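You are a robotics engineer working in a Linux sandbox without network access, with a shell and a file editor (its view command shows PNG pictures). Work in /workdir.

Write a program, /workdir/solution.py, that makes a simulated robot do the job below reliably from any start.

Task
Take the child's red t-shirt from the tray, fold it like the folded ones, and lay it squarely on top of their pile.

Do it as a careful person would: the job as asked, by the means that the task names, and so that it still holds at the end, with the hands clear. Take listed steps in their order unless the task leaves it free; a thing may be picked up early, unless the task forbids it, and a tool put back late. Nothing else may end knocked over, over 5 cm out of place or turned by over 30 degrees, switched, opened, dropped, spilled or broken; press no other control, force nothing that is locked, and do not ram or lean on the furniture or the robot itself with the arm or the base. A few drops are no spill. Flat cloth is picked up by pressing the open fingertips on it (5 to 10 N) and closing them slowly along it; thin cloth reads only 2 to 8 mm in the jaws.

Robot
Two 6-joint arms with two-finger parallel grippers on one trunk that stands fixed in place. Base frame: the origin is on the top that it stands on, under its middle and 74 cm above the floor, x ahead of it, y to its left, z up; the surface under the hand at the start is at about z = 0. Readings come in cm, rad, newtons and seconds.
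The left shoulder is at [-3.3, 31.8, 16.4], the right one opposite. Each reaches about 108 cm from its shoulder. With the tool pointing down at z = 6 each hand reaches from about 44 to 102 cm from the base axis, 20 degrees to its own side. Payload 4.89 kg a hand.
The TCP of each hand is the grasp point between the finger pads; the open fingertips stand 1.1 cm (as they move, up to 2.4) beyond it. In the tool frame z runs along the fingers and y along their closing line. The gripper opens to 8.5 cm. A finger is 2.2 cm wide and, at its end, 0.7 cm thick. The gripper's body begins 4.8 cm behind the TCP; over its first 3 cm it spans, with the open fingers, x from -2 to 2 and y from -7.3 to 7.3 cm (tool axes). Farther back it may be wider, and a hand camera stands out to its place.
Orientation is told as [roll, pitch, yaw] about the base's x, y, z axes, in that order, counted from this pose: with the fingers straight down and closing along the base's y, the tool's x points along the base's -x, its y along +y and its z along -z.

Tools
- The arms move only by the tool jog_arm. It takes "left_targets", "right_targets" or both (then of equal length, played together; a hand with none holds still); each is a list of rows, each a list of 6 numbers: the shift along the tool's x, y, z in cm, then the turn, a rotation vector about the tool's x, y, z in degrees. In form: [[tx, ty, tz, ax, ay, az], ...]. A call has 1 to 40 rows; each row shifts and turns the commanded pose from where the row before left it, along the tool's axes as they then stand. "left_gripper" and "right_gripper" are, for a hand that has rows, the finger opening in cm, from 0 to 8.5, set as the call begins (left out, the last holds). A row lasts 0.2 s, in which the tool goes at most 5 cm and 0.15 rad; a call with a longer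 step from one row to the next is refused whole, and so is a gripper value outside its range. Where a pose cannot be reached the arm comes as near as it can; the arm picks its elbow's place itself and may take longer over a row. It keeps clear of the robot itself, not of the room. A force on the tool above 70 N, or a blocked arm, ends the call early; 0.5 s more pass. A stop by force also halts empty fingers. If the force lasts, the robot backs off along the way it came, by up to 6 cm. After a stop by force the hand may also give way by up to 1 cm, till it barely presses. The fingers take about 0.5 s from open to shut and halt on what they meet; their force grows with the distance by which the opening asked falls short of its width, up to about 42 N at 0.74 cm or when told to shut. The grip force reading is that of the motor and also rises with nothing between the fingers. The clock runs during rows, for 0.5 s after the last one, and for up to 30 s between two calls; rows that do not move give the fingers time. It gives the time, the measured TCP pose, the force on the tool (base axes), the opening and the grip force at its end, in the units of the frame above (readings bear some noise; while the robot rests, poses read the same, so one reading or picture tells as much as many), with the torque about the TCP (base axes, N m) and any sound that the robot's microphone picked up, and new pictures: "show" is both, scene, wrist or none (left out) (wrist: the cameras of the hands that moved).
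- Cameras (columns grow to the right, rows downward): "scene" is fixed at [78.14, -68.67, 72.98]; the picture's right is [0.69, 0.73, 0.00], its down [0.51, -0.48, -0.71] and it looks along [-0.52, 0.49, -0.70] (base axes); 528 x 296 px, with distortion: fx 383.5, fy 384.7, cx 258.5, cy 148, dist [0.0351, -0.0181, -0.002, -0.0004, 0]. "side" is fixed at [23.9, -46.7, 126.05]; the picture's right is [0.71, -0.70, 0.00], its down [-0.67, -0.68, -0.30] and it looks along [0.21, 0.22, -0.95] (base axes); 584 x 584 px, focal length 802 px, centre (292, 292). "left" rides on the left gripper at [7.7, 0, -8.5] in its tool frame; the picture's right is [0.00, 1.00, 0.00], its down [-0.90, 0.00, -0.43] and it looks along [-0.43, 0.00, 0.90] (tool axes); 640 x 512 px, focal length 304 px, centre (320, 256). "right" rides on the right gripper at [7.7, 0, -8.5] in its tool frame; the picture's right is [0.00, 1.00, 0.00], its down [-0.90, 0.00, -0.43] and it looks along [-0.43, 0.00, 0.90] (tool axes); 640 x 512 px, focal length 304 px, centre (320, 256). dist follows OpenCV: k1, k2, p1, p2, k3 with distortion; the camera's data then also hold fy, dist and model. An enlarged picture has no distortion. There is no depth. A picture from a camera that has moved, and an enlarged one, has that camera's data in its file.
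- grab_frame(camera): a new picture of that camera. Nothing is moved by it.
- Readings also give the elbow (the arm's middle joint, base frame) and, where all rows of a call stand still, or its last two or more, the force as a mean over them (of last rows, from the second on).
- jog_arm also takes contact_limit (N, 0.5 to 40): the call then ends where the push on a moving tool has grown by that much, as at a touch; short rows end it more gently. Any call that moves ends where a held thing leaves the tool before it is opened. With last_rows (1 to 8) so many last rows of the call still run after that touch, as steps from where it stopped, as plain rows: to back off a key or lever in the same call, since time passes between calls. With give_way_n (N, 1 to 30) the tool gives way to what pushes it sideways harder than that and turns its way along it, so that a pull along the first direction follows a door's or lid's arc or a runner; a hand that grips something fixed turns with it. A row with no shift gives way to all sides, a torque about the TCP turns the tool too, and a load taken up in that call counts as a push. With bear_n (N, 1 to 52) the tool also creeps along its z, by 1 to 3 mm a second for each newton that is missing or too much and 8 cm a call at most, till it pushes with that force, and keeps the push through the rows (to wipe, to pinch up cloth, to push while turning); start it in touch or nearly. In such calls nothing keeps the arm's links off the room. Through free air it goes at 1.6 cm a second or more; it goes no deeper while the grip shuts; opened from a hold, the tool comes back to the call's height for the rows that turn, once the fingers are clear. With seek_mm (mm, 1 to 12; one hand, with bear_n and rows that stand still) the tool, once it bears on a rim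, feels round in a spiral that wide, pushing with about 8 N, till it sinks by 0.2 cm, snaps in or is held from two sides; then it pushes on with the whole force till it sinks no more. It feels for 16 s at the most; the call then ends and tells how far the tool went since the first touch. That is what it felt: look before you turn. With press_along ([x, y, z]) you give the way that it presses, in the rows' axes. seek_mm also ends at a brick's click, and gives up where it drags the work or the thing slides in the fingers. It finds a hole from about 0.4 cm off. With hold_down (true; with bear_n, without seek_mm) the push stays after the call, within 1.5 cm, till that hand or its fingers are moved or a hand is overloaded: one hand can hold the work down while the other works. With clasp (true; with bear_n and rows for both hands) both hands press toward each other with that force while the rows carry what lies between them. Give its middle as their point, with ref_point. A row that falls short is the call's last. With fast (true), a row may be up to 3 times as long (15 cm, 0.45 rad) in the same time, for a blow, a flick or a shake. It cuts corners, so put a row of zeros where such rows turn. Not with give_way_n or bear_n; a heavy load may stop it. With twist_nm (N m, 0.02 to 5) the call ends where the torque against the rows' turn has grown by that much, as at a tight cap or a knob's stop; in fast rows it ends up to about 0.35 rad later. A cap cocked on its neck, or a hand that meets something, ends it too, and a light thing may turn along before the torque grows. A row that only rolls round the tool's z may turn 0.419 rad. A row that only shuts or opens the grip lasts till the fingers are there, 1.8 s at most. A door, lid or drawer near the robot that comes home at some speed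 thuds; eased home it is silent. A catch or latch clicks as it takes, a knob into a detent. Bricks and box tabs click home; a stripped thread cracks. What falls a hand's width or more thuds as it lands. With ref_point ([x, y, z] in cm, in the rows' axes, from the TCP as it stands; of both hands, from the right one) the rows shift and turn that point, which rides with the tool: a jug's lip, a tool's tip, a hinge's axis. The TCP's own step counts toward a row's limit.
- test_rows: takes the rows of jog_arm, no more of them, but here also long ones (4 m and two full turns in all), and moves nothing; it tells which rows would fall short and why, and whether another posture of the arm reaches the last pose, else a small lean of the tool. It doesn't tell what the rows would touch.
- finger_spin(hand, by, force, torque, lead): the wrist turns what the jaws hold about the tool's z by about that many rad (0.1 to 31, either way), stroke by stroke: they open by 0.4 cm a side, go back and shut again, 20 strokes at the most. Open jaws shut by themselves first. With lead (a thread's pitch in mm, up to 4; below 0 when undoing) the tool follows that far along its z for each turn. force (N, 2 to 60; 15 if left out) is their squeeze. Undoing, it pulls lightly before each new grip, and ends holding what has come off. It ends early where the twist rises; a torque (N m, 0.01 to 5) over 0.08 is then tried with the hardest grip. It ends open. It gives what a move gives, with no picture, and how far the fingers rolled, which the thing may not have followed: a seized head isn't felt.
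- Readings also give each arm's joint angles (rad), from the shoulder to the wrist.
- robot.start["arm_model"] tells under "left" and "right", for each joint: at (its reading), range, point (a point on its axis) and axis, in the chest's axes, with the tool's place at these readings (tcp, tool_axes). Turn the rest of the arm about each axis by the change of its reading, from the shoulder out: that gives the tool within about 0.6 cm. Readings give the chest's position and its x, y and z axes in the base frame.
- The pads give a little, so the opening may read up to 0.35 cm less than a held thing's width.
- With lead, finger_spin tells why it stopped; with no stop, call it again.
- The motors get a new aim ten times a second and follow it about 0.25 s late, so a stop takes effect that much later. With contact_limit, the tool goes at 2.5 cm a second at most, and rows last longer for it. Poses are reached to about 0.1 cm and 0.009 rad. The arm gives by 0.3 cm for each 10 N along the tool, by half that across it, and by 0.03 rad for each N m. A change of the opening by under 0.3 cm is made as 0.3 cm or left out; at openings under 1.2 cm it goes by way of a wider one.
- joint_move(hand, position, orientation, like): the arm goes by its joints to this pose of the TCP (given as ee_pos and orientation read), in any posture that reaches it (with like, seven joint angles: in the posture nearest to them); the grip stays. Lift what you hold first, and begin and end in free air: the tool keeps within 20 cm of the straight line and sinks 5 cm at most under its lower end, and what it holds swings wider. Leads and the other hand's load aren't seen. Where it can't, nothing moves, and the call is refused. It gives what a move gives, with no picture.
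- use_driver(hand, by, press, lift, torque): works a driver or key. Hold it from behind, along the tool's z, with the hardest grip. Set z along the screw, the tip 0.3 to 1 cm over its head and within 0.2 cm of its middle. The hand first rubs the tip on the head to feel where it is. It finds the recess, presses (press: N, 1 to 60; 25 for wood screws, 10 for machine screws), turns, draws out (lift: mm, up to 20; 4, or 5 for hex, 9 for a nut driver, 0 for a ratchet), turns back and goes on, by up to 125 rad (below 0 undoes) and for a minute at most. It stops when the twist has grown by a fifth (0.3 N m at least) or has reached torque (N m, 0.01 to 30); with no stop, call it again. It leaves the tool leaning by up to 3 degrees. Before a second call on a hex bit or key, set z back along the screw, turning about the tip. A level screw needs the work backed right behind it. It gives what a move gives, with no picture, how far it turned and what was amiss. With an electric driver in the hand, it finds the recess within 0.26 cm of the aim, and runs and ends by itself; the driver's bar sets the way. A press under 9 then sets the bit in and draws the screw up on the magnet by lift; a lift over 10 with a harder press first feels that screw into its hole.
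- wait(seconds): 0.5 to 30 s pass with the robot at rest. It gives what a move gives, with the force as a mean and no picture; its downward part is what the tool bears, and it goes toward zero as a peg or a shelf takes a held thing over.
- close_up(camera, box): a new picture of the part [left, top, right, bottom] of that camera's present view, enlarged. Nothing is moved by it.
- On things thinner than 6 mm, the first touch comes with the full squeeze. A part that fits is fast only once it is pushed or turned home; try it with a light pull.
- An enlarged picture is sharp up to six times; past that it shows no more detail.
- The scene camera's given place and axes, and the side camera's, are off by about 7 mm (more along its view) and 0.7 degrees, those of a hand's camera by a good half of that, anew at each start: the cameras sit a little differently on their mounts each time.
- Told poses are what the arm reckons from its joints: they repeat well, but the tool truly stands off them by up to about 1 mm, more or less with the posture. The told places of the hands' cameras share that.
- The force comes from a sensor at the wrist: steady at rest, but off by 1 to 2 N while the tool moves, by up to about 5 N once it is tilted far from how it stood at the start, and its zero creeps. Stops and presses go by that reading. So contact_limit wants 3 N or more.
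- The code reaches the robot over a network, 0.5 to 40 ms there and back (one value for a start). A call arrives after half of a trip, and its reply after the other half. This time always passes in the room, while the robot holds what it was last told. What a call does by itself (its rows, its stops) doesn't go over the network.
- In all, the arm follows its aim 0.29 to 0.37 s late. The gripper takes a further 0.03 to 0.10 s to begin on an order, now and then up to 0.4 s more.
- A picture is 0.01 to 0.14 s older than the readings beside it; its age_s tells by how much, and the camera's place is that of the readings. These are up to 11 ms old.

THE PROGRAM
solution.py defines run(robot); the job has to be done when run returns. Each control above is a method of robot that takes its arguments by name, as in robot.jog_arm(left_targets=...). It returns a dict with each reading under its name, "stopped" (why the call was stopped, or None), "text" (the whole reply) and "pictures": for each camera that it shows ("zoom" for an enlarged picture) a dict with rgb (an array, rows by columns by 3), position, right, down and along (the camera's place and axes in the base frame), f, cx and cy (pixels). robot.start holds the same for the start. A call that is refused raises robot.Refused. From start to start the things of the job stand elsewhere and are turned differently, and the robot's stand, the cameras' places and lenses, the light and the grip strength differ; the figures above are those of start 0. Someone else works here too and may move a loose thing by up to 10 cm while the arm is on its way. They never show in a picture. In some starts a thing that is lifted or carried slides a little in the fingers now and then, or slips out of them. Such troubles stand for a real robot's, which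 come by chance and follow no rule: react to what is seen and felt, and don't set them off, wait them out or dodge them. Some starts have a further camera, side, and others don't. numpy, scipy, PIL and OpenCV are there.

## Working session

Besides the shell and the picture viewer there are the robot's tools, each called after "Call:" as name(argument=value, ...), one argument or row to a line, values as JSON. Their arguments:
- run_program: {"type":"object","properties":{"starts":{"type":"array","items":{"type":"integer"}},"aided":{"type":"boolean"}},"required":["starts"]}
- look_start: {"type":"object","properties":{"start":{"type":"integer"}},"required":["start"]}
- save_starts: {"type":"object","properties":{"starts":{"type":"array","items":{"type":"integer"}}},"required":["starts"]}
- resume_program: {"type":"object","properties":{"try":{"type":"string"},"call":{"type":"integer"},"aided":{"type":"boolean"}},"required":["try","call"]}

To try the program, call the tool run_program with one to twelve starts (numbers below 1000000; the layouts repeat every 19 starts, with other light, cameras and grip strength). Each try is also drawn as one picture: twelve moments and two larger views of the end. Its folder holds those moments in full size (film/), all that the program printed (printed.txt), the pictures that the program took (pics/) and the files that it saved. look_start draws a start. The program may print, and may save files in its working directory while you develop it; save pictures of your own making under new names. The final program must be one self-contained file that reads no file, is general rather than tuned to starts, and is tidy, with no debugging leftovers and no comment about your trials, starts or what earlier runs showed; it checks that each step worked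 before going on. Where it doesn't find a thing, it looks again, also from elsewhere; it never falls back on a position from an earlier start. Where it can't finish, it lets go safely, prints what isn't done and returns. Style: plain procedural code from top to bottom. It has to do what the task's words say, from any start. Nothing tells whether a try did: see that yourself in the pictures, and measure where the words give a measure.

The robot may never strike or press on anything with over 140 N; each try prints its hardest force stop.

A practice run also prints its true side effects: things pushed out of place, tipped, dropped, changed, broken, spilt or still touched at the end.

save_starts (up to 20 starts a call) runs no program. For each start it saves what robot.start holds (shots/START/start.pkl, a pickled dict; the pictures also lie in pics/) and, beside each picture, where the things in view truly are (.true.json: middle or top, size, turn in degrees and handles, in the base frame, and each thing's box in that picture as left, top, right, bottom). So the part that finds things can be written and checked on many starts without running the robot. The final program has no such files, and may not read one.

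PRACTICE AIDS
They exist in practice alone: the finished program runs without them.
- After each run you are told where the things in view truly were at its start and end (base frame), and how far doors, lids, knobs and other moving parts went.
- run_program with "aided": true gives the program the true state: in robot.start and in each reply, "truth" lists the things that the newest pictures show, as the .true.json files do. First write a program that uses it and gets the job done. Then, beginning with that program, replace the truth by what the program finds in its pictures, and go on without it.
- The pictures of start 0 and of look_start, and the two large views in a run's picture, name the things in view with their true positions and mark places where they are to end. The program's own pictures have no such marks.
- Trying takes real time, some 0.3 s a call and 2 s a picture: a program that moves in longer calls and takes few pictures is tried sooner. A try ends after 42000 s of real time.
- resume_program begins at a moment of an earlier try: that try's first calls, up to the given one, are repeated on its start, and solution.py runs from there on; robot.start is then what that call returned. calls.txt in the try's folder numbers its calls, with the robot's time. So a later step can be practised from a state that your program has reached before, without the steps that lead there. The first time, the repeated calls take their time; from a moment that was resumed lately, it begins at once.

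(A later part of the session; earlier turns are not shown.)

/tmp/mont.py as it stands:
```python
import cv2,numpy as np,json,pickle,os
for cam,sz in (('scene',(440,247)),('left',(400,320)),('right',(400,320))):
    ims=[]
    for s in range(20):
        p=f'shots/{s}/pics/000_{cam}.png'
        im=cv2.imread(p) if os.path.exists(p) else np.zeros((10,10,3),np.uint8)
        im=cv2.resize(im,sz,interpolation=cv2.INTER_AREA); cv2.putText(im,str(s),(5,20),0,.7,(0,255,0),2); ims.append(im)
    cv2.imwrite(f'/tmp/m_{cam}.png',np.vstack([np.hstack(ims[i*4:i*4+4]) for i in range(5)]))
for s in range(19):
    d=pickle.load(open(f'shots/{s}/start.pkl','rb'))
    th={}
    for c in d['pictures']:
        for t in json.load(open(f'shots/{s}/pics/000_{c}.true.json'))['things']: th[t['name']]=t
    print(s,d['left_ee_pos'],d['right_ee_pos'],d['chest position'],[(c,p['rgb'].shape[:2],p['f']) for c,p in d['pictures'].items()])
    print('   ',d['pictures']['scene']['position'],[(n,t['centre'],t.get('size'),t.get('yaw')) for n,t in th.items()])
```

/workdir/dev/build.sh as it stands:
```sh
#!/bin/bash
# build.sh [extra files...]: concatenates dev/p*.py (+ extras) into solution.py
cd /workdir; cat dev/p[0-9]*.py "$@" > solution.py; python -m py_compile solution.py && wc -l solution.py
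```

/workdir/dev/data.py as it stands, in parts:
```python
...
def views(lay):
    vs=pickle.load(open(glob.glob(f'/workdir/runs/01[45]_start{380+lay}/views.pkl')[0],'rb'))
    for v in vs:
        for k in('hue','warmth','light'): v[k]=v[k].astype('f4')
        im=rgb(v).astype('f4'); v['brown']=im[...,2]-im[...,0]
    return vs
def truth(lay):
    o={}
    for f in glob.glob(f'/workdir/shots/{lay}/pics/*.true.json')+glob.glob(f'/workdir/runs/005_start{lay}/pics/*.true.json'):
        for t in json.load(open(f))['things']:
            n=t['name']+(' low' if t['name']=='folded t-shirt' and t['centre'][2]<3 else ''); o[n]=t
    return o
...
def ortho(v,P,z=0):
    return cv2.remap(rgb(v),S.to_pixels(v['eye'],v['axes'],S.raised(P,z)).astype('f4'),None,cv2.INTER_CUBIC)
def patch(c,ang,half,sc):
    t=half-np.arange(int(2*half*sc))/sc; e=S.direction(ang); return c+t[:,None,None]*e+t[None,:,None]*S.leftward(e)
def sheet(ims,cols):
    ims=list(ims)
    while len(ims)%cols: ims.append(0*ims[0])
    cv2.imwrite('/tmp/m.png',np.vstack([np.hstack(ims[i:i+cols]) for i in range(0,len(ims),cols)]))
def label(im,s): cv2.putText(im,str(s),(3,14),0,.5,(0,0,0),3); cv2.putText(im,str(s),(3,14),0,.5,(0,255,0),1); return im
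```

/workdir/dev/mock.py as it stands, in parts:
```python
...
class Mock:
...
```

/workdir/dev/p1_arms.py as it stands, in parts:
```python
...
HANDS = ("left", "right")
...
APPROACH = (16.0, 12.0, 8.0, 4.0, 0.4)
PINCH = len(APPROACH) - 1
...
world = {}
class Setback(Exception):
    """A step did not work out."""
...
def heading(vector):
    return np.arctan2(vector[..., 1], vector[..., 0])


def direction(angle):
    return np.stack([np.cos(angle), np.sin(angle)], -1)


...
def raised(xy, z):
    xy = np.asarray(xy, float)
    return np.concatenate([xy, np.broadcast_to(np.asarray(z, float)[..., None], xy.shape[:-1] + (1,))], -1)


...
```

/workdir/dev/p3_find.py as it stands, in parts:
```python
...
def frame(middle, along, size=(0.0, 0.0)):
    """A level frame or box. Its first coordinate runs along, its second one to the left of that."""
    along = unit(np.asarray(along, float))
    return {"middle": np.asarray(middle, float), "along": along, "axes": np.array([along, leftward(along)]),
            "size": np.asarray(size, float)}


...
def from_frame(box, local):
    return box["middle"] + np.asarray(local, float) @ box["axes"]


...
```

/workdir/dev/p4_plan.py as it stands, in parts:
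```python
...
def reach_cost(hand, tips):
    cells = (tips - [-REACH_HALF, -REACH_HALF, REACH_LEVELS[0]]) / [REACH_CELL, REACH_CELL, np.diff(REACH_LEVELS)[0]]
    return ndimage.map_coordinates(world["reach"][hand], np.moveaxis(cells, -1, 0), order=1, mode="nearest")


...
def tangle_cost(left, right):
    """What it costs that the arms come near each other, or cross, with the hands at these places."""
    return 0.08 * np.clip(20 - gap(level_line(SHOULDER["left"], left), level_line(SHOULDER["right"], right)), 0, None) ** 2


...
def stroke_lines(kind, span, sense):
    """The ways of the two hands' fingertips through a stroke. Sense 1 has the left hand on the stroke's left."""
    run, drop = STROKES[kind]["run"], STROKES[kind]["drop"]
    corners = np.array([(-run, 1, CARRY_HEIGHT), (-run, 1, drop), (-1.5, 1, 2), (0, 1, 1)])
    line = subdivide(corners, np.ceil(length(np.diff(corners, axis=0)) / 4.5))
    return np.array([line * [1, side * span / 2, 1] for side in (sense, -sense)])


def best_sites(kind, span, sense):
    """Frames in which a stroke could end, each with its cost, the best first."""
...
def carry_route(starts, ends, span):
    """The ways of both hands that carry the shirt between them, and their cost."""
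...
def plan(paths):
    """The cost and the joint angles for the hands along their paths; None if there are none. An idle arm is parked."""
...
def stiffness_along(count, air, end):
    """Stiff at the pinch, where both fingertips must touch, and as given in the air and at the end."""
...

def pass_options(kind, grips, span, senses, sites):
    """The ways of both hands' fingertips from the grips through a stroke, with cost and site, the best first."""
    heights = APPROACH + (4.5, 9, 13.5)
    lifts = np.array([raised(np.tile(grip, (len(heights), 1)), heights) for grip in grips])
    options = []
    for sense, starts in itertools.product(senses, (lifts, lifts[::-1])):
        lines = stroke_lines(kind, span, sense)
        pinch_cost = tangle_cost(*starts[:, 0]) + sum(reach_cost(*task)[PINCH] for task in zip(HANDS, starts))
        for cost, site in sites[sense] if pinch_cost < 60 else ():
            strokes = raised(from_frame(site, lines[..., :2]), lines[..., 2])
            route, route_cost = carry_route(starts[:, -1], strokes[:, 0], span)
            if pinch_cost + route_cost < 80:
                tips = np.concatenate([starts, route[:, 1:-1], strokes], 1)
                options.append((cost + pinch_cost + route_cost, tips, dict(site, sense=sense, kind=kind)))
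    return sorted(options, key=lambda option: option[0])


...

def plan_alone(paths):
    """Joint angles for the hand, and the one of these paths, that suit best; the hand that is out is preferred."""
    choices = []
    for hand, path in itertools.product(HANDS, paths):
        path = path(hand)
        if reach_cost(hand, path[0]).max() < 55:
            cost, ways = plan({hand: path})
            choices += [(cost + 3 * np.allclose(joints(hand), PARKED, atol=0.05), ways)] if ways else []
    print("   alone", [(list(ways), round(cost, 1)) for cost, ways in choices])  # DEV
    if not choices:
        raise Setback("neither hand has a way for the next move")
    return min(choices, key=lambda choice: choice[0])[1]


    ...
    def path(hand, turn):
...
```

```bash
cd /workdir && cat dev/plan_view.py dev/mont.py; cat dev/lib0.py | head -80; cat /tmp/t4.py
```

```text
#!/usr/bin/env python3
# plan_view.py cols starts... : orthographic mosaic of all known pictures of a layout
import sys,cv2,numpy as np,json,glob
sys.path.insert(0,'/workdir/dev')
def proj(p,P):
    d=P-np.array(p['position']); x=d@p['right'];y=d@p['down'];z=d@p['along']
    ok=z>5; z=np.maximum(z,1)
    return (x/z*p['f']+p['cx']).astype('f4'),(y/z*p.get('fy',p['f'])+p['cy']).astype('f4'),ok
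cols=int(sys.argv[1]); ims=[]; sc=2.2
for s in sys.argv[2:]:
    xs=100-np.arange(int(215*sc))/sc; ys=110-np.arange(int(190*sc))/sc
    P=np.stack(np.broadcast_arrays(xs[:,None],ys[None,:],0.),-1)
    best=np.zeros(P.shape[:2])-1; out=np.zeros(P.shape,'u1')
    for f in glob.glob(f'shots/{s}/pics/*.png')+glob.glob(f'runs/005_start{s}/pics/*.png'):
        p=json.load(open(f[:-3]+'json')); im=cv2.imread(f); u,v,ok=proj(p,P)
        o=cv2.remap(im,u,v,cv2.INTER_LINEAR); ok&=(u>0)&(v>0)&(u<im.shape[1]-1)&(v<im.shape[0]-1)
        b,g,r=[cv2.blur(o[...,i].astype('f4'),(3,3)) for i in range(3)]
        sco=ok*(0.01+np.minimum((r-b),60)/60*1.+.3*(p['position'][2]/np.linalg.norm(P-p['position'],axis=-1)))-1*(~ok)
        m=sco>best; out[m]=o[m]; best[m]=sco[m]
    px=lambda x,y:(int((110-y)*sc),int((100-x)*sc))
    for y in (42,-42): cv2.circle(out,px(6,y),int(7.6*sc),(255,255,0),1); cv2.circle(out,px(6,y),int(25*sc),(255,255,0),1); cv2.circle(out,px(6,y),int(92*sc),(255,255,0),1)
    cv2.circle(out,px(0,0),int(5.4*sc),(255,255,0),1)
    cv2.putText(out,s,(3,18),0,.7,(0,255,0),2); ims.append(out)
while len(ims)%cols: ims.append(0*ims[0])
cv2.imwrite('/tmp/m.png',np.vstack([np.hstack(ims[i:i+cols]) for i in range(0,len(ims),cols)]))
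#!/usr/bin/env python3
import sys,cv2,numpy as np,glob,os
# usage: mont.py cols width files...
cols=int(sys.argv[1]); w=int(sys.argv[2]); fs=sys.argv[3:]
ims=[]
for f in fs:
    im=cv2.imread(f); s=w/im.shape[1]; im=cv2.resize(im,None,fx=s,fy=s,interpolation=cv2.INTER_AREA if s<1 else cv2.INTER_CUBIC)[:, :w]
    t=f.replace('runs/','').replace('/pics','').replace('.png','').replace('_start','s').replace('/workdir/','')
    cv2.putText(im,t[-34:],(3,14),0,.45,(0,0,0),3);cv2.putText(im,t[-34:],(3,14),0,.45,(0,255,0),1); ims.append(im)
rows=[]
for i in range(0,len(ims),cols):
    r=ims[i:i+cols]; h=max(x.shape[0] for x in r); o=np.zeros((h,w*cols,3),np.uint8)
    for j,x in enumerate(r): o[:x.shape[0],j*w:j*w+x.shape[1]]=x
    rows.append(o)
cv2.imwrite('/tmp/m.png',np.vstack(rows))
import numpy as np, cv2, time, pickle
from scipy.spatial.transform import Rotation as Rot
R0=np.diag([-1.,1,-1])
S={}
def init(robot):
    S['robot']=robot; S['r']=robot.start
def note(r):
    if 'left_ee_pos' in r: S['r']=r
    return r
def pose(h):
    r=S['r']; return np.array(r[h+'_ee_pos'],float), Rot.from_euler('xyz',r[h+'_orientation']).as_matrix()@R0
def rpy(R): return Rot.from_matrix(R@R0.T).as_euler('xyz').tolist()
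def down(yaw=0,pitch=0,roll=0):
    return Rot.from_euler('xyz',[roll,pitch,yaw],degrees=True).as_matrix()@R0
def camdown(yaw): return down(yaw,25.4)
def rows_of(h,poses):
    p,R=pose(h); out=[]
    for q,Q in poses:
        out.append(np.r_[R.T@(q-p),np.degrees(Rot.from_matrix(R.T@Q).as_rotvec())].tolist()); p,R=q,Q
    return out
def line(a,b,n):
    w=Rot.from_matrix(a[1].T@b[1]).as_rotvec()
    return [(a[0]+(b[0]-a[0])*k/n,a[1]@Rot.from_rotvec(w*k/n).as_matrix()) for k in range(1,n+1)]
def need(a,b,step):
    return max(1,int(np.ceil(max(np.linalg.norm(b[0]-a[0])/step,Rot.from_matrix(a[1].T@b[1]).magnitude()/.145))))
def go(step=4.5,grip=None,**kw):
    ways={h:kw.pop(h) for h in ('left','right') if h in kw}
    ways={h:(w if isinstance(w,list) else [w]) for h,w in ways.items()}
    cur={h:pose(h) for h in ways}; P={h:[] for h in ways}
    for i in range(len(next(iter(ways.values())))):
        nxt={h:(np.array(w[i][0],float),cur[h][1] if w[i][1] is None else w[i][1]) for h,w in ways.items()}
        n=max(need(cur[h],nxt[h],step) for h in ways)
        for h in ways: P[h]+=line(cur[h],nxt[h],n)
        cur=nxt
    return play(P,grip,**kw)
def play(P,grip=None,**kw):
    rows={h:rows_of(h,p) for h,p in P.items()}
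    n=len(next(iter(rows.values())))
    for i in range(0,n,40):
        a={h+'_targets':r[i:i+40] for h,r in rows.items()}
        if grip is not None: a.update({h+'_gripper':grip for h in rows})
        r=note(S['robot'].jog_arm(**a,**kw))
        if r['stopped']: print('stopped',r['stopped']); break
    for h in P:
        e=np.linalg.norm(pose(h)[0]-P[h][-1][0])
        if e>1 and not kw.get('contact_limit'): print('short',h,round(e,1),[l for l in r['text'].split('\n') if 'short' in l])
    return r
def jm(h,p,R,like=None):
    a=dict(like=list(like)) if like is not None else {}
    try: return note(S['robot'].joint_move(hand=h,position=list(map(float,p)),orientation=rpy(R),**a))
    except S['robot'].Refused as e: print('refused',h,p,e)
def grab(c):
    r=S['robot'].grab_frame(camera=c); S['truth']=r.get('truth'); return r['pictures'][c]
def arc(h,az,rad,z,rel=None,pitch=0,n=None):
    b=np.array([6,42 if h=='left' else -42,0.]); p,R=pose(h); d=p-b
    a0=np.degrees(np.arctan2(d[1],d[0])); r0=np.hypot(*d[:2])
    e=Rot.from_matrix(R@R0.T).as_euler('xyz',degrees=True)
    rel0=(e[2]-a0+180)%360-180
    rel=rel0 if rel is None else rel
    n=n or max(2,int(abs(az-a0)/10))
    out=[]
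    for k in range(1,n+1):
        t=k/n; a=a0+(az-a0)*t; r=r0+(rad-r0)*t
        out.append((b+[r*np.cos(np.radians(a)),r*np.sin(np.radians(a)),p[2]+(z-p[2])*t],down(a+rel0+(rel-rel0)*t,e[1]+(pitch-e[1])*t)))
    return out
def look(h,xy,height,yaw=0):
    R=camdown(yaw); c=np.r_[xy[0],xy[1],height]
    return c-R@np.array([7.7,0,-8.5]),R
def zoom(c,box):
    r=S['robot'].close_up(camera=c,box=box); return r['pictures']['zoom']
def shirt():
    t=S['r'].get('truth') or []
    for x in t:
        if 'red' in x['name']: return x
def still(hs,n=3,grip=None,**kw):
    a={h+'_targets':[[0]*6]*n for h in hs}
    if grip is not None: a.update({h+'_gripper':grip for h in hs})
    return note(S['robot'].jog_arm(**a,**kw))
def say(*hs):
    r=S['r']; print(r['time_s'],*[(h[0],r[h+'_ee_pos'],r[h+'_opening'],r[h+'_finger_force'],r[h+'_force']) for h in hs],round(time.time()-S.setdefault('t0',time.time())))
import sys,time; sys.path.insert(0,'/workdir/dev')
from data import *
ims=[]
def d(b): return (b['middle'].round(1).tolist(),round(np.degrees(S.heading(b['along']))),b['size'].round(1).tolist()) if b else None
W={}
for lay in range(19):
    vs=views(lay); T=truth(lay); t0=time.time()
    S.world['table']=S.find_table([v for v in vs if v['name']=='survey'])
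    c=S.find_patch(vs[-1:],1,2); tray=S.find_tray(vs[-1],c); t=T['wash tray']; p=T.get('folded t-shirt')
    ps=[S.find_pile(v,4.6) for v in vs if v['name'].startswith('pile')]
    e=lambda b,t,o=0: ((b['middle']-t['centre'][:2]).round(1).tolist(),round((np.degrees(S.heading(b['along']))-t['yaw']-o+45)%90-45),b['size'].round(1).tolist()) if b and t else d(b)
    print(lay,S.world['table']['size'],'tray',e(tray,t),'pile',*[e(b,p) for b in ps],[round(np.degrees(S.heading(b['along']))) for b in ps if b],round(time.time()-t0,1))
    W[lay]=dict(table=S.world['table'],tray=tray,pile=ps[0] or ps[1],heap=vs[-1])
    v=[v for v in vs if v['name']=='pile'][0]; b=ps[0]
    if b:
        im=ortho(v,patch(b['middle'],S.heading(-b['along']),15,8),4.6); h=(b['size'][::-1]*4).astype(int); cv2.rectangle(im,tuple(120-h),tuple(120+h),(255,0,0)); ims.append(label(im,lay))
sheet(ims,7); pickle.dump(W,open('/workdir/dev/worlds.pkl','wb'))
```

View /workdir/start0/pics/000_scene.png

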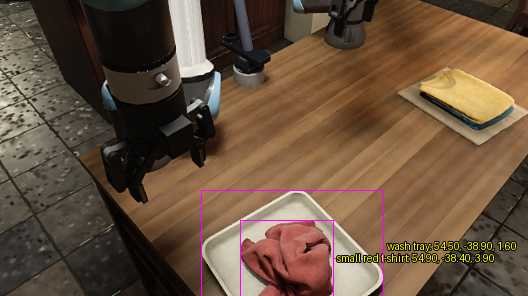

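```bash
cd /workdir && python dev/plan_view.py 4 2 3 6 13 5 18 0 10 && python -c "
import pickle,numpy as np
W=pickle.load(open('dev/worlds.pkl','rb'))
for l,w in W.items():
    print(l,*[(k,w[k]['middle'].round().tolist(),round(np.degrees(np.arctan2(*w[k]['along'][::-1])))) for k in('table','tray','pile')],w['table']['size'])
"
```

```text
0 ('table', [36.0, 17.0], 89) ('tray', [55.0, -39.0], 81) ('pile', [54.0, 36.0], -6) [146.  81.]
1 ('table', [35.0, 17.0], 89) ('tray', [53.0, -38.0], 88) ('pile', [52.0, 28.0], 4) [146.  80.]
2 ('table', [-17.0, 23.0], 45) ('tray', [36.0, -3.0], 36) ('pile', [-17.0, 50.0], 45) [ 81. 148.]
3 ('table', [-16.0, 23.0], 45) ('tray', [41.0, -2.0], 35) ('pile', [-13.0, 51.0], 54) [ 80. 146.]
4 ('table', [35.0, 8.0], 1) ('tray', [57.0, -50.0], 8) ('pile', [52.0, 16.0], 23) [ 79. 146.]
5 ('table', [24.0, -17.0], 45) ('tray', [66.0, -30.0], 39) ('pile', [21.0, 16.0], 67) [ 80. 114.]
6 ('table', [-24.0, 24.0], 46) ('tray', [35.0, -0.0], 45) ('pile', [-21.0, 47.0], 25) [ 81. 142.]
7 ('table', [-16.0, 23.0], 45) ('tray', [38.0, -0.0], 53) ('pile', [-16.0, 49.0], 47) [ 82. 147.]
8 ('table', [24.0, -17.0], 45) ('tray', [68.0, -29.0], 37) ('pile', [18.0, 15.0], 69) [ 80. 114.]
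9 ('table', [36.0, 16.0], 89) ('tray', [50.0, -38.0], 7) ('pile', [52.0, 34.0], 6) [145.  81.]
10 ('table', [27.0, 26.0], 0) ('tray', [42.0, -33.0], 2) ('pile', [44.0, 34.0], 1) [ 68. 139.]
11 ('table', [-23.0, 23.0], 44) ('tray', [31.0, -1.0], 33) ('pile', [-22.0, 51.0], 30) [ 81. 146.]
12 ('table', [36.0, 7.0], 1) ('tray', [53.0, -48.0], 68) ('pile', [54.0, 23.0], -24) [ 80. 148.]
13 ('table', [-15.0, 23.0], 45) ('tray', [36.0, -2.0], 35) ('pile', [-15.0, 48.0], 53) [ 79. 146.]
14 ('table', [-23.0, 23.0], 46) ('tray', [29.0, -0.0], 60) ('pile', [-20.0, 49.0], 61) [ 81. 146.]
15 ('table', [27.0, 3.0], 89) ('tray', [35.0, -51.0], 67) ('pile', [37.0, 19.0], -28) [148.  66.]
16 ('table', [-23.0, 22.0], 46) ('tray', [31.0, -0.0], 58) ('pile', [-22.0, 50.0], 42) [ 82. 148.]
17 ('table', [36.0, 8.0], 89) ('tray', [57.0, -47.0], 14) ('pile', [55.0, 17.0], -22) [147.  82.]
18 ('table', [20.0, -12.0], 45) ('tray', [59.0, -21.0], 31) ('pile', [17.0, 21.0], 43) [ 81. 106.]
```

View /tmp/m.png

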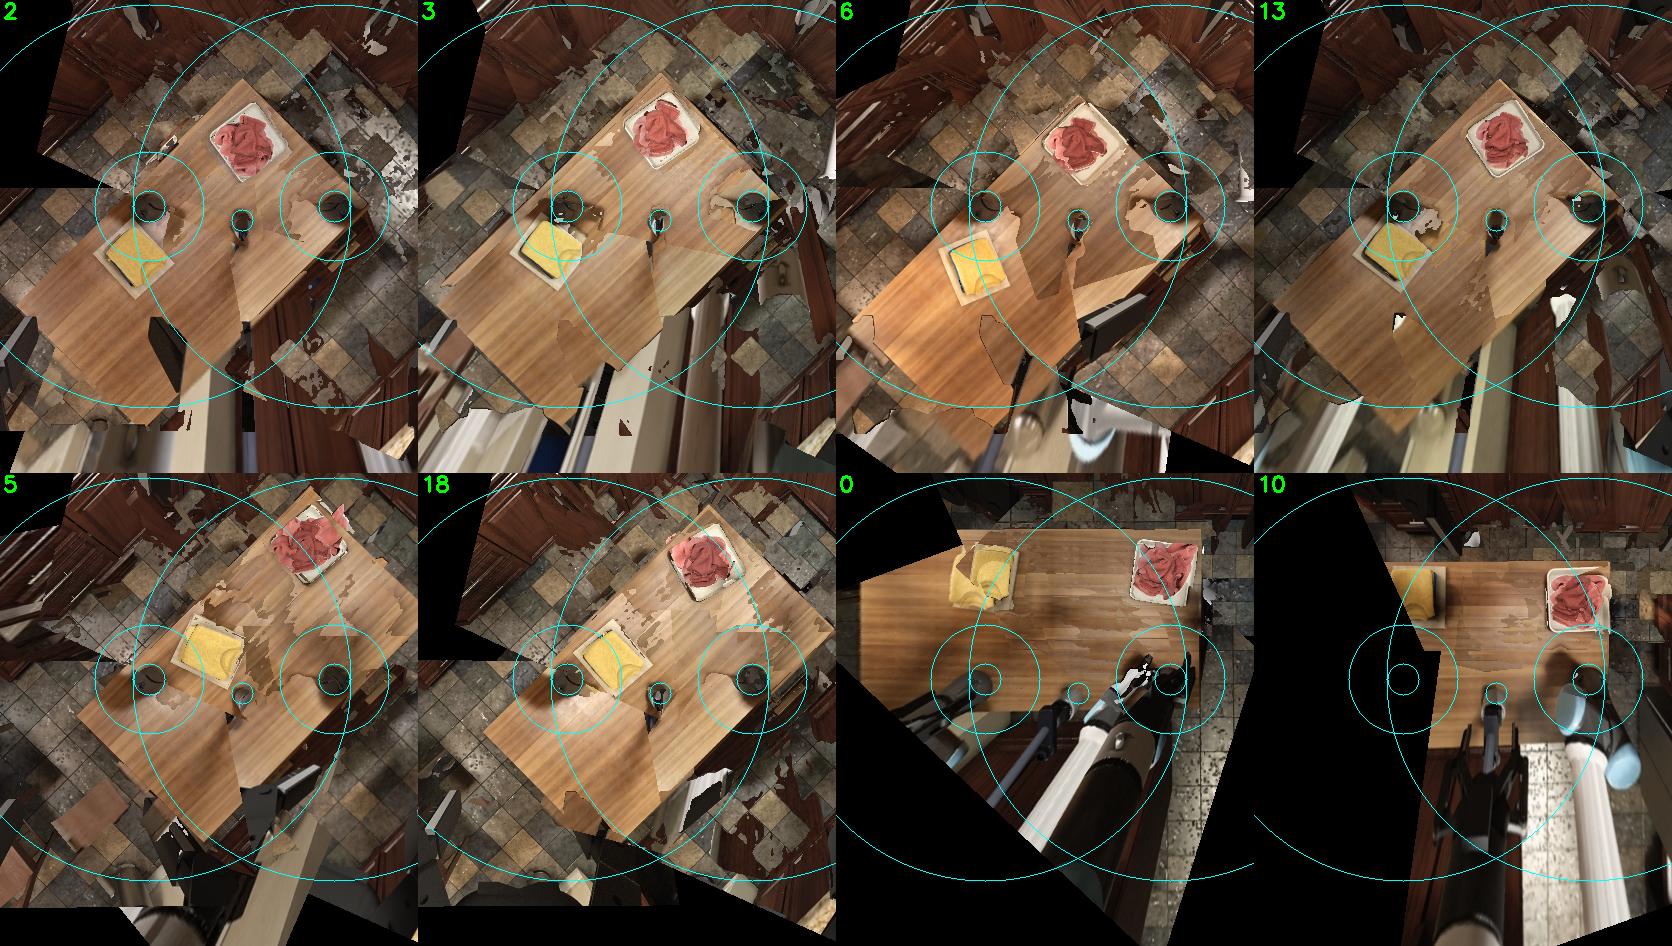

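```bash
cd /workdir && python - <<'E'
import re
s=open('dev/p4_plan.py').read()
a=s.index('def pass_options'); b=s.index('def plan_alone')
new='''def pass_options(kind, grips, span, sites):
    """The ways of both hands' fingertips from the grips through a stroke, with cost and site, the best first."""
    heights = APPROACH + (4.5, 9, 13.5)
    lifts = np.array([raised(np.tile(grip, (len(heights), 1)), heights) for grip in grips])
    options = []
    for sense, starts in itertools.product(sites, (lifts, lifts[::-1])):
        lines = stroke_lines(kind, span, sense)
        pinch_cost = tangle_cost(*starts[:, 0]) + sum(reach_cost(*task)[PINCH] for task in zip(HANDS, starts))
        for cost, site in sites[sense] if pinch_cost < 60 else ():
            strokes = raised(from_frame(site, lines[..., :2]), lines[..., 2])
            route, route_cost = carry_route(starts[:, -1], strokes[:, 0], span)
            if pinch_cost + route_cost < 80:
                tips = np.concatenate([starts, route[:, 1:-1], strokes], 1)
                options.append((cost + pinch_cost + route_cost, tips, dict(site, sense=sense, kind=kind)))
    return sorted(options, key=lambda option: option[0])


def best_pass(kind, options):
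    """The cost, the joint angles and the site of the option that the arms can best follow; else None."""
    best = None
    for rough_cost, tips, site in options:
        if best and best[0] < rough_cost + 3:
            break
        count = tips.shape[1]
        closings = np.unwrap(heading(tips[0] - tips[1])) + (0 if kind == "hem" else np.pi / 2)
        stiffness = stiffness_along(count, [0.08, 0.08, 0.02], [0.4, 0.4, 0.6 if kind == "hem" else 0.03])
        cost, ways = plan({hand: (way, closings, np.zeros(count), stiffness) for hand, way in zip(HANDS, tips)})
        print("   option", round(rough_cost, 1), site["kind"], site["sense"], site["middle"], round(np.degrees(heading(site["along"]))), "dp", round(cost, 1))  # DEV
        if ways and (not best or rough_cost + 0.5 * cost < best[0]):
            best = rough_cost + 0.5 * cost, ways, site
    return best


def plan_pass(kind, grips, span, senses):
    """Joint angles for both hands to pinch the grips, carry the shirt and lay it down, and the site.

    Where the mast stands between the shirt and all good sites, the plan is for a relay instead: the
    shirt is put down where the hands can take hold of it anew and go on.
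    """
    sites = {sense: best_sites(kind, span, sense) for sense in senses}
    best = best_pass(kind, pass_options(kind, grips, span, sites)[:8])
    if best:
        return best[1:]
    relays = []
    for option in pass_options("relay", grips, span, {sense: best_sites("relay", span, sense) for sense in (1, -1)}):
        onward = pass_options(kind, option[1][:, -1, :2], span, {sense: sites[sense][:2] for sense in senses})
        relays += [(option[0] + onward[0][0], option, onward[:2])] if onward else []
    for rough_cost, option, onward in sorted(relays, key=lambda relay: relay[0])[:12]:
        second = (not best or best[0] > rough_cost + 6) and best_pass(kind, onward)
        first = second and best_pass(kind, [option])
        if first and (not best or first[0] + second[0] < best[0]):
            best = first[0] + second[0], *first[1:]
    if not best:
        raise Setback("the hands have no way to spread the shirt from where it lies")
    return best[1:]


'''
open('dev/p4_plan.py','w').write(s[:a]+new+s[b:])
E
dev/build.sh; export OMP_NUM_THREADS=1; (time python /tmp/t6.py 2 3 > /tmp/o1.txt) 2>&1 | grep real & (time python /tmp/t6.py 6 13 > /tmp/o2.txt) 2>&1 | grep real; wait; cat /tmp/o1.txt /tmp/o2.txt | sed 's/\. / /g; s/  */ /g' | cut -c1-700
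```

```text
812 solution.py
real	1m3.869s
real	1m7.488s
layout 2 11.2 sleeves -1 -42 4 -125 dp inf; 41.9 sleeves -1 -42 4 -125 dp inf; 5.9 sleeves 1 -18 2 -35 dp 4.6; 12.6 relay -1 -34 16 -105 dp 11.5;
 5.9 sleeves 1 -18 2 -35 dp 4.6;
 6.4 hem -1 -50 26 145 dp 2.6;
 L7.4 R28.8; L1.2 R10.8; L7.0; L1.2; L8.4 R27.6; carry L3.6;
 10.7 hem 1 -16 4 -30 dp 3.3;
 L1.0; L5.5 R95.3; L1.0 R15.1; L43.1 R19.8; L2.3 R54.9; carry L2.4;
layout 3 10.5 sleeves -1 -38 8 -125 dp inf; 38.9 sleeves -1 -38 8 -125 dp inf; 52.0 sleeves 1 -20 2 -60 dp inf; 4.9 sleeves -1 -42 26 125 dp 2.8; 12.4 relay -1 -32 16 -105 dp 10.1;
 4.9 sleeves -1 -42 26 125 dp 2.8;
 6.2 hem -1 -46 30 135 dp 3.1;
 L4.0 R30.5; L1.2 R17.0; L7.6; L1.2; L9.6 R39.1; carry L6.4;
 11.3 hem 1 -16 2 -40 dp 4.7;
 L1.0; L7.1 R67.5; L1.0 R21.0; L41.3 R19.4; L10.0 R48.5; carry ;FAIL;
layout 6 4.7 sleeves 1 -20 0 -35 dp 3.4; 14.5 relay -1 -34 16 -105 dp 11.5;
 4.4 sleeves 1 -18 8 -5 dp 4.0;
 5.8 hem -1 -56 24 150 dp 1.8;
 L3.4 R22.4; L1.2 R5.7; L3.3; L1.2; L6.0 R20.3; carry L3.2;
 8.9 hem 1 -16 6 -15 dp 3.5;
 L1.0; L5.5 R91.6; L1.0 R8.4; L53.5 R25.8; L2.1 R50.2; carry L0.6 L0.6;
layout 13 11.2 sleeves -1 -42 6 -130 dp inf; 11.2 sleeves -1 -38 6 -120 dp inf; 42.2 sleeves -1 -38 6 -120 dp inf; 46.5 sleeves -1 -42 6 -130 dp inf; 75.4 sleeves 1 -28 12 -45 dp inf; 6.3 sleeves 1 -18 6 -35 dp 5.1; 12.5 relay -1 -34 16 -105 dp 11.5; 16.3 sleeves 1 -16 2 -45 dp inf; 16.5 sleeves -1 -50 36 135 dp inf;
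 6.3 sleeves 1 -18 6 -35 dp 5.1;
 7.5 hem -1 -46 30 135 dp 3.2;
 L4.0 R30.5; L1.2 R17.0; L7.6; L1.2; L9.6 R39.1; carry L5.3;
 13.2 hem 1 -12 10 -20 dp 7.8; 13.4 hem 1 -16 4 -35 dp 5.2;
 L1.0; L5.5 R71.4; L1.0 R19.0; L40.7 R21.1; L2.1 R59.3; carry ;FAIL;
```

```bash
cd /workdir && export OMP_NUM_THREADS=1 && python - <<'E'
import sys; sys.path.insert(0,'/workdir/dev')
from data import *
ims=[]
for lay in range(19):
    t=truth(lay)['wash tray']; v=views(lay)[-1]; c=np.array(t['centre'][:2])
    F=S.frame(c,S.direction(np.radians(t['yaw']-97))); g=S.from_frame(F,[(6.3,-7.5),(-5.7,8.5)])
    im=ortho(v,patch(c,0,17,7),2)
    for p,n in zip(g,'AB'):
        d=p-c; cv2.putText(im,n,(int(119-7*d[1])-5,int(119-7*d[0])+5),0,.5,(255,0,0),2)
    ims.append(label(im,f"{lay} {t['yaw']:.0f}"))
sheet(ims,7)
E
```

```text
(no output)
```

View /tmp/m.png

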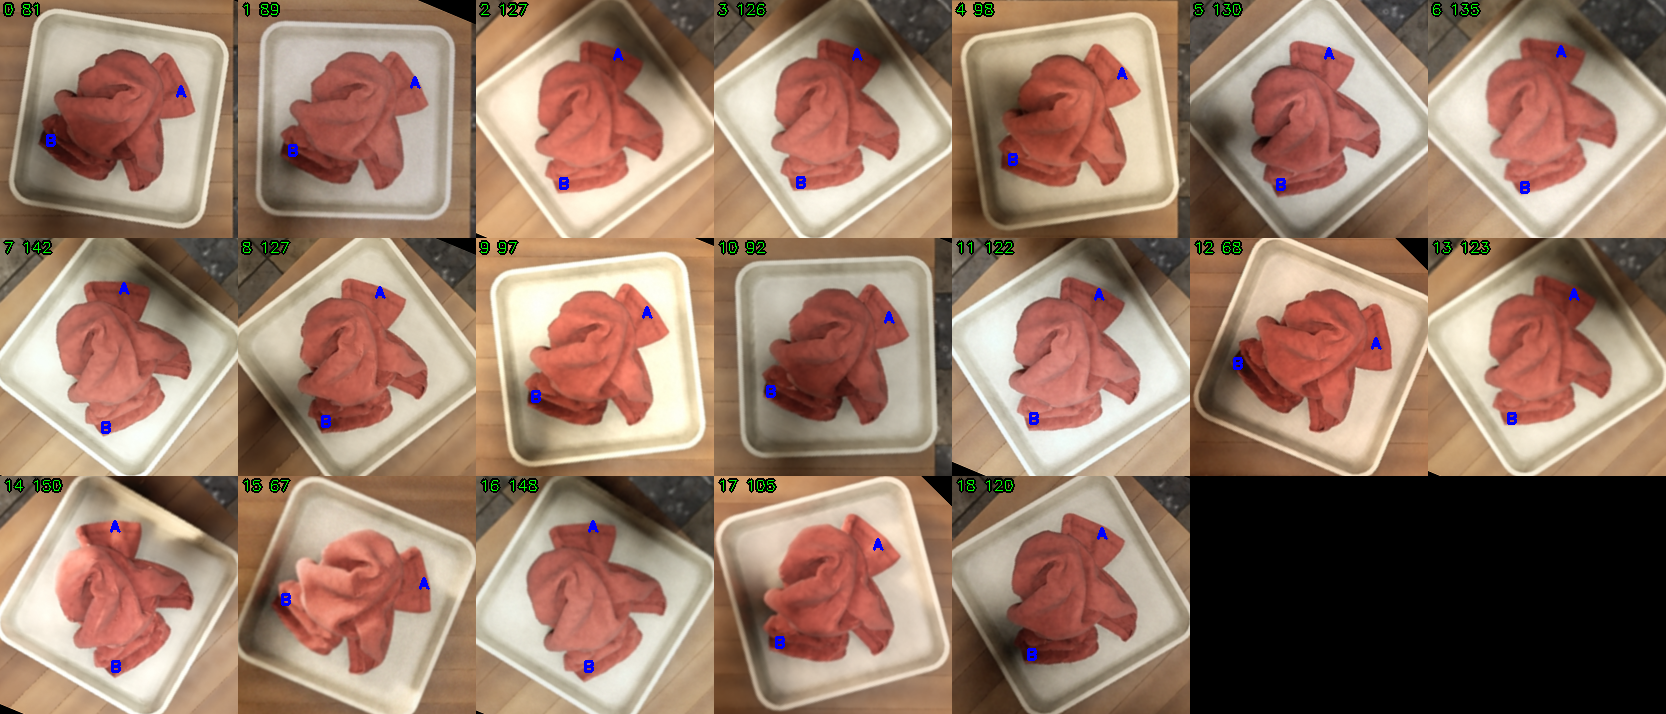

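```bash
cd /workdir && export OMP_NUM_THREADS=1 && cat > /tmp/t7.py <<'E'
import sys,time,io,contextlib; sys.path.insert(0,'/workdir/dev')
from data import *
from mock import Mock
W=pickle.load(open('/workdir/dev/worlds.pkl','rb')); reach=pickle.load(open('/workdir/dev/reach.pkl','rb'))
def q(f,*a):
    b=io.StringIO()
    with contextlib.redirect_stdout(b):
        try: r=f(*a)
        except S.Setback as e: r=None; print('FAIL')
    x=b.getvalue()
    for k in ['np.float64','   option','   alone',"'",'[',']','(',')',',']: x=x.replace(k,'')
    return r,x.replace('left ','L').replace('right ','R').replace('\n',';')
def folds(site):
    o=[]
    for s in(1,-1):
        for a,b,h in(((-30,20),(-30,-2),1.8),((-.7,15.3),(-2.2,3),1.2)):
            o.append(q(S.plan_fold,S.from_frame(site,[a[0],s*a[1]]),S.from_frame(site,[b[0],s*b[1]]),h)[1])
    o.append(q(S.plan_fold,S.from_frame(site,[-.5,0]),S.from_frame(site,[-34,0]),2.4)[1])
    B=S.frame(S.from_frame(site,[-29.7,0]),site['along'],(25,18)); o.append(' carry'+q(S.plan_carry,B,S.world['pile'])[1]); return ''.join(o)
def setup(lay):
    m=Mock(S,lay); S.world.update(W[lay],reach=reach); P=S.world['pile']=dict(W[lay]['pile']); P['size']=P['size']+[1.8,.9]; P['top']=5; return m
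if __name__=='__main__':
  for lay in map(int,sys.argv[1:]):
    setup(lay); first=S.frame((-46,30),S.direction(np.radians(135)))
    for c,site in S.best_sites('hem',30.5,1)[:9]:
        o=S.pass_options('hem',S.from_frame(first,[(0,15),(0,-15)]),30.5,{1:[(c,site)]})
        t=time.time(); x=q(S.best_pass,'hem',o[:1])[1]; t1=time.time()
        print(lay,x,folds(site),round(t1-t,1),round(time.time()-t1,1))
E
python /tmp/t7.py 3 > /tmp/o1.txt & python /tmp/t7.py 6 > /tmp/o2.txt; wait; cat /tmp/o1.txt /tmp/o2.txt | sed 's/\. / /g; s/  */ /g' | cut -c1-400
```

```text
3 15.4 hem 1 -26 10 -45 dp 8.5; L1.2; L1.2; L1.0 R25.6; L1.6 R21.7; L2.8 R69.5; carry ;FAIL; 1.5 3.4
3 11.3 hem 1 -16 2 -40 dp 4.7; L1.0; L7.1 R67.5; L1.0 R21.0; L41.3 R19.4; L10.0 R48.5; carry ;FAIL; 1.6 3.5
3 11.7 hem 1 -12 10 -20 dp 7.8; L1.0; L17.9 R25.2; L1.0 R16.1; R39.5; L0.6; carry ;FAIL; 1.6 3.5
3 14.4 hem 1 -22 4 -45 dp 4.8; L1.0; L5.4; L1.0 R17.8; L11.9 R23.4; L9.8 R61.1; carry ;FAIL; 1.5 3.5
3 16.7 hem 1 -24 12 -35 dp 8.4; L4.4; L1.7 R66.7; L1.0 R20.8; L5.6 R30.3; L1.5 R70.1; carry ;FAIL; 1.5 3.3
3 13.1 hem 1 -16 6 -30 dp 5.6; L1.0; L6.1 R88.5; L1.0 R17.0; L40.1 R28.3; L1.3 R64.5; carry ;FAIL; 1.6 3.6
3 20.3 hem 1 -30 6 -55 dp 8.9; L1.0; L1.4; L1.0 R31.8; L1.2 R13.2; L6.0 R41.8; carry ;FAIL; 1.5 3.3
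3 17.4 hem 1 -24 2 -55 dp 5.8; L1.0; L5.3; L1.0 R22.3; L6.7 R18.7; L10.6 R67.5; carry ;FAIL; 1.5 3.4
3 16.0 hem 1 -16 14 -25 dp 11.3; L1.1; L19.5 R29.7; L1.0 R21.0; L32.8 R71.5; L0.5; carry L5.1; 1.5 3.4
6 9.2 hem 1 -16 6 -15 dp 3.5; L1.0; L5.5 R91.6; L1.0 R8.4; L53.5 R25.8; L2.1 R50.2; carry L0.6 L0.6; 1.8 3.7
6 13.2 hem 1 -26 10 -30 dp 5.6; L1.0; L2.4; L1.0 R12.5; L5.6 R21.8; L0.5 R57.2; carry L0.6 L0.6; 1.5 3.4
6 16.2 hem 1 -30 8 -40 dp 8.0; L1.0; L1.2; L1.0 R17.2; L1.2 R13.4; L2.8 R35.2; carry L0.6; 1.6 3.3
6 11.1 hem 1 -18 4 -25 dp 4.1; L1.0; L7.2; L1.0 R10.8; L43.1 R19.2; L6.3 R47.8; carry L0.6; 1.6 3.6
6 11.2 hem 1 -16 10 -5 dp 4.7; L1.0; L4.3 R40.4; L1.0 R6.0; R32.9; L0.5 R67.3; carry L0.6 L0.6; 1.7 3.6
6 18.6 hem 1 -34 4 -50 dp 9.0; L1.0; L1.2; L1.0 R25.2; L1.2 R7.7; L2.7 R27.5; carry L0.6; 1.5 3.2
6 12.5 hem 1 -20 10 -20 dp 5.3; L1.0; L4.6 R49.7; L1.0 R9.6; L18.6 R42.7; L0.5; carry L0.6 L0.6; 1.6 3.4
6 12.9 hem 1 -16 14 5 dp 6.3; L1.0; L2.0 R48.2; L1.0 R4.0; R53.2; L0.5; carry L0.6 L0.6; 1.8 3.5
6 15.4 hem 1 -24 4 -35 dp 4.7; L1.0; L5.8; L1.0 R10.3; L12.6 R19.3; L10.0 R50.2; carry L0.6; 1.6 3.5
```

```bash
cd /workdir && ls runs/009_start9/pics runs/012_start123/pics | head -40; ls runs/006_start*/pics runs/008_start*/pics | head -80
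```

```text
runs/009_start9/pics:
000_left.json
000_left.png
000_right.json
000_right.png
000_scene.json
000_scene.png
000_side.json
000_side.png
015_left.json
015_left.png
028_left.json
028_left.png
040_left.json
040_left.png
051_left.json
051_left.png
063_left.json
063_left.png
074_left.json
074_left.png
085_left.json
085_left.png
088_left.json
088_left.png
095_scene.json
095_scene.png
096_side.json
096_side.png
098_scene.json
098_scene.png
099_side.json
099_side.png
103_left.json
103_left.png

runs/012_start123/pics:
000_left.json
000_left.png
000_right.json
runs/006_start2/pics:
000_left.json
000_left.png
000_right.json
000_right.png
000_scene.json
000_scene.png
000_side.json
000_side.png
004_left.json
004_left.png
006_left.json
006_left.png

runs/006_start28/pics:
000_left.json
000_left.png
000_right.json
000_right.png
000_scene.json
000_scene.png
000_side.json
000_side.png
009_left.json
009_left.png
012_left.json
012_left.png
017_right.json
017_right.png
018_zoom.json
018_zoom.png

runs/006_start47/pics:
000_left.json
000_left.png
000_right.json
000_right.png
000_scene.json
000_scene.png
000_side.json
000_side.png
008_left.json
008_left.png
010_left.json
010_left.png
015_right.json
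015_right.png
016_zoom.json
016_zoom.png

runs/006_start66/pics:
000_left.json
000_left.png
000_right.json
000_right.png
000_scene.json
000_scene.png
000_side.json
000_side.png
009_left.json
009_left.png
011_left.json
011_left.png
016_right.json
016_right.png
017_zoom.json
017_zoom.png

runs/006_start85/pics:
000_left.json
000_left.png
000_right.json
000_right.png
000_scene.json
000_scene.png
000_side.json
000_side.png
009_left.json
009_left.png
011_left.json
```

```bash
cd /workdir && export OMP_NUM_THREADS=1 && cat > dev/shirts.py <<'E'
"""Old top views of the shirt as views of the real program (no joint data)."""
import sys,glob,json; sys.path[:0]=['/workdir','/workdir/dev']
import numpy as np,cv2,solution as S
def load(f):
    j=json.load(open(f[:-3]+'json')); im=cv2.imread(f)[...,::-1]
    red,green,blue=np.moveaxis(cv2.GaussianBlur(im.astype('f4'),(0,0),.8)+4,-1,0)
    return {"hue": np.log(red * blue / green ** 2), "warmth": np.log(red / blue), "brown": red - blue,"light": np.log(red * green * blue) / 3,
      'eye':np.array(j['position']),'axes':np.array([j['right'],j['down'],j['along']]),'name':f}
def series(run): return sorted(glob.glob(f'/workdir/runs/{run}/pics/*_left.png'))[1:]
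E
python - <<'E'
import sys; sys.path.insert(0,'/workdir/dev')
from data import *; from shirts import *
ims=[]
for r in sorted(glob.glob('/workdir/runs/01[23]_*'))[::2]+sorted(glob.glob('/workdir/runs/009_*'))[:2]:
    for f in series(r.split('/')[-1])[:2]:
        v=load(f); ims.append(label(ortho(v,patch(np.array([42,0]),0,28,7),.5),f[14:27]))
sheet(ims,4)
E
```

```text
(no output)
```

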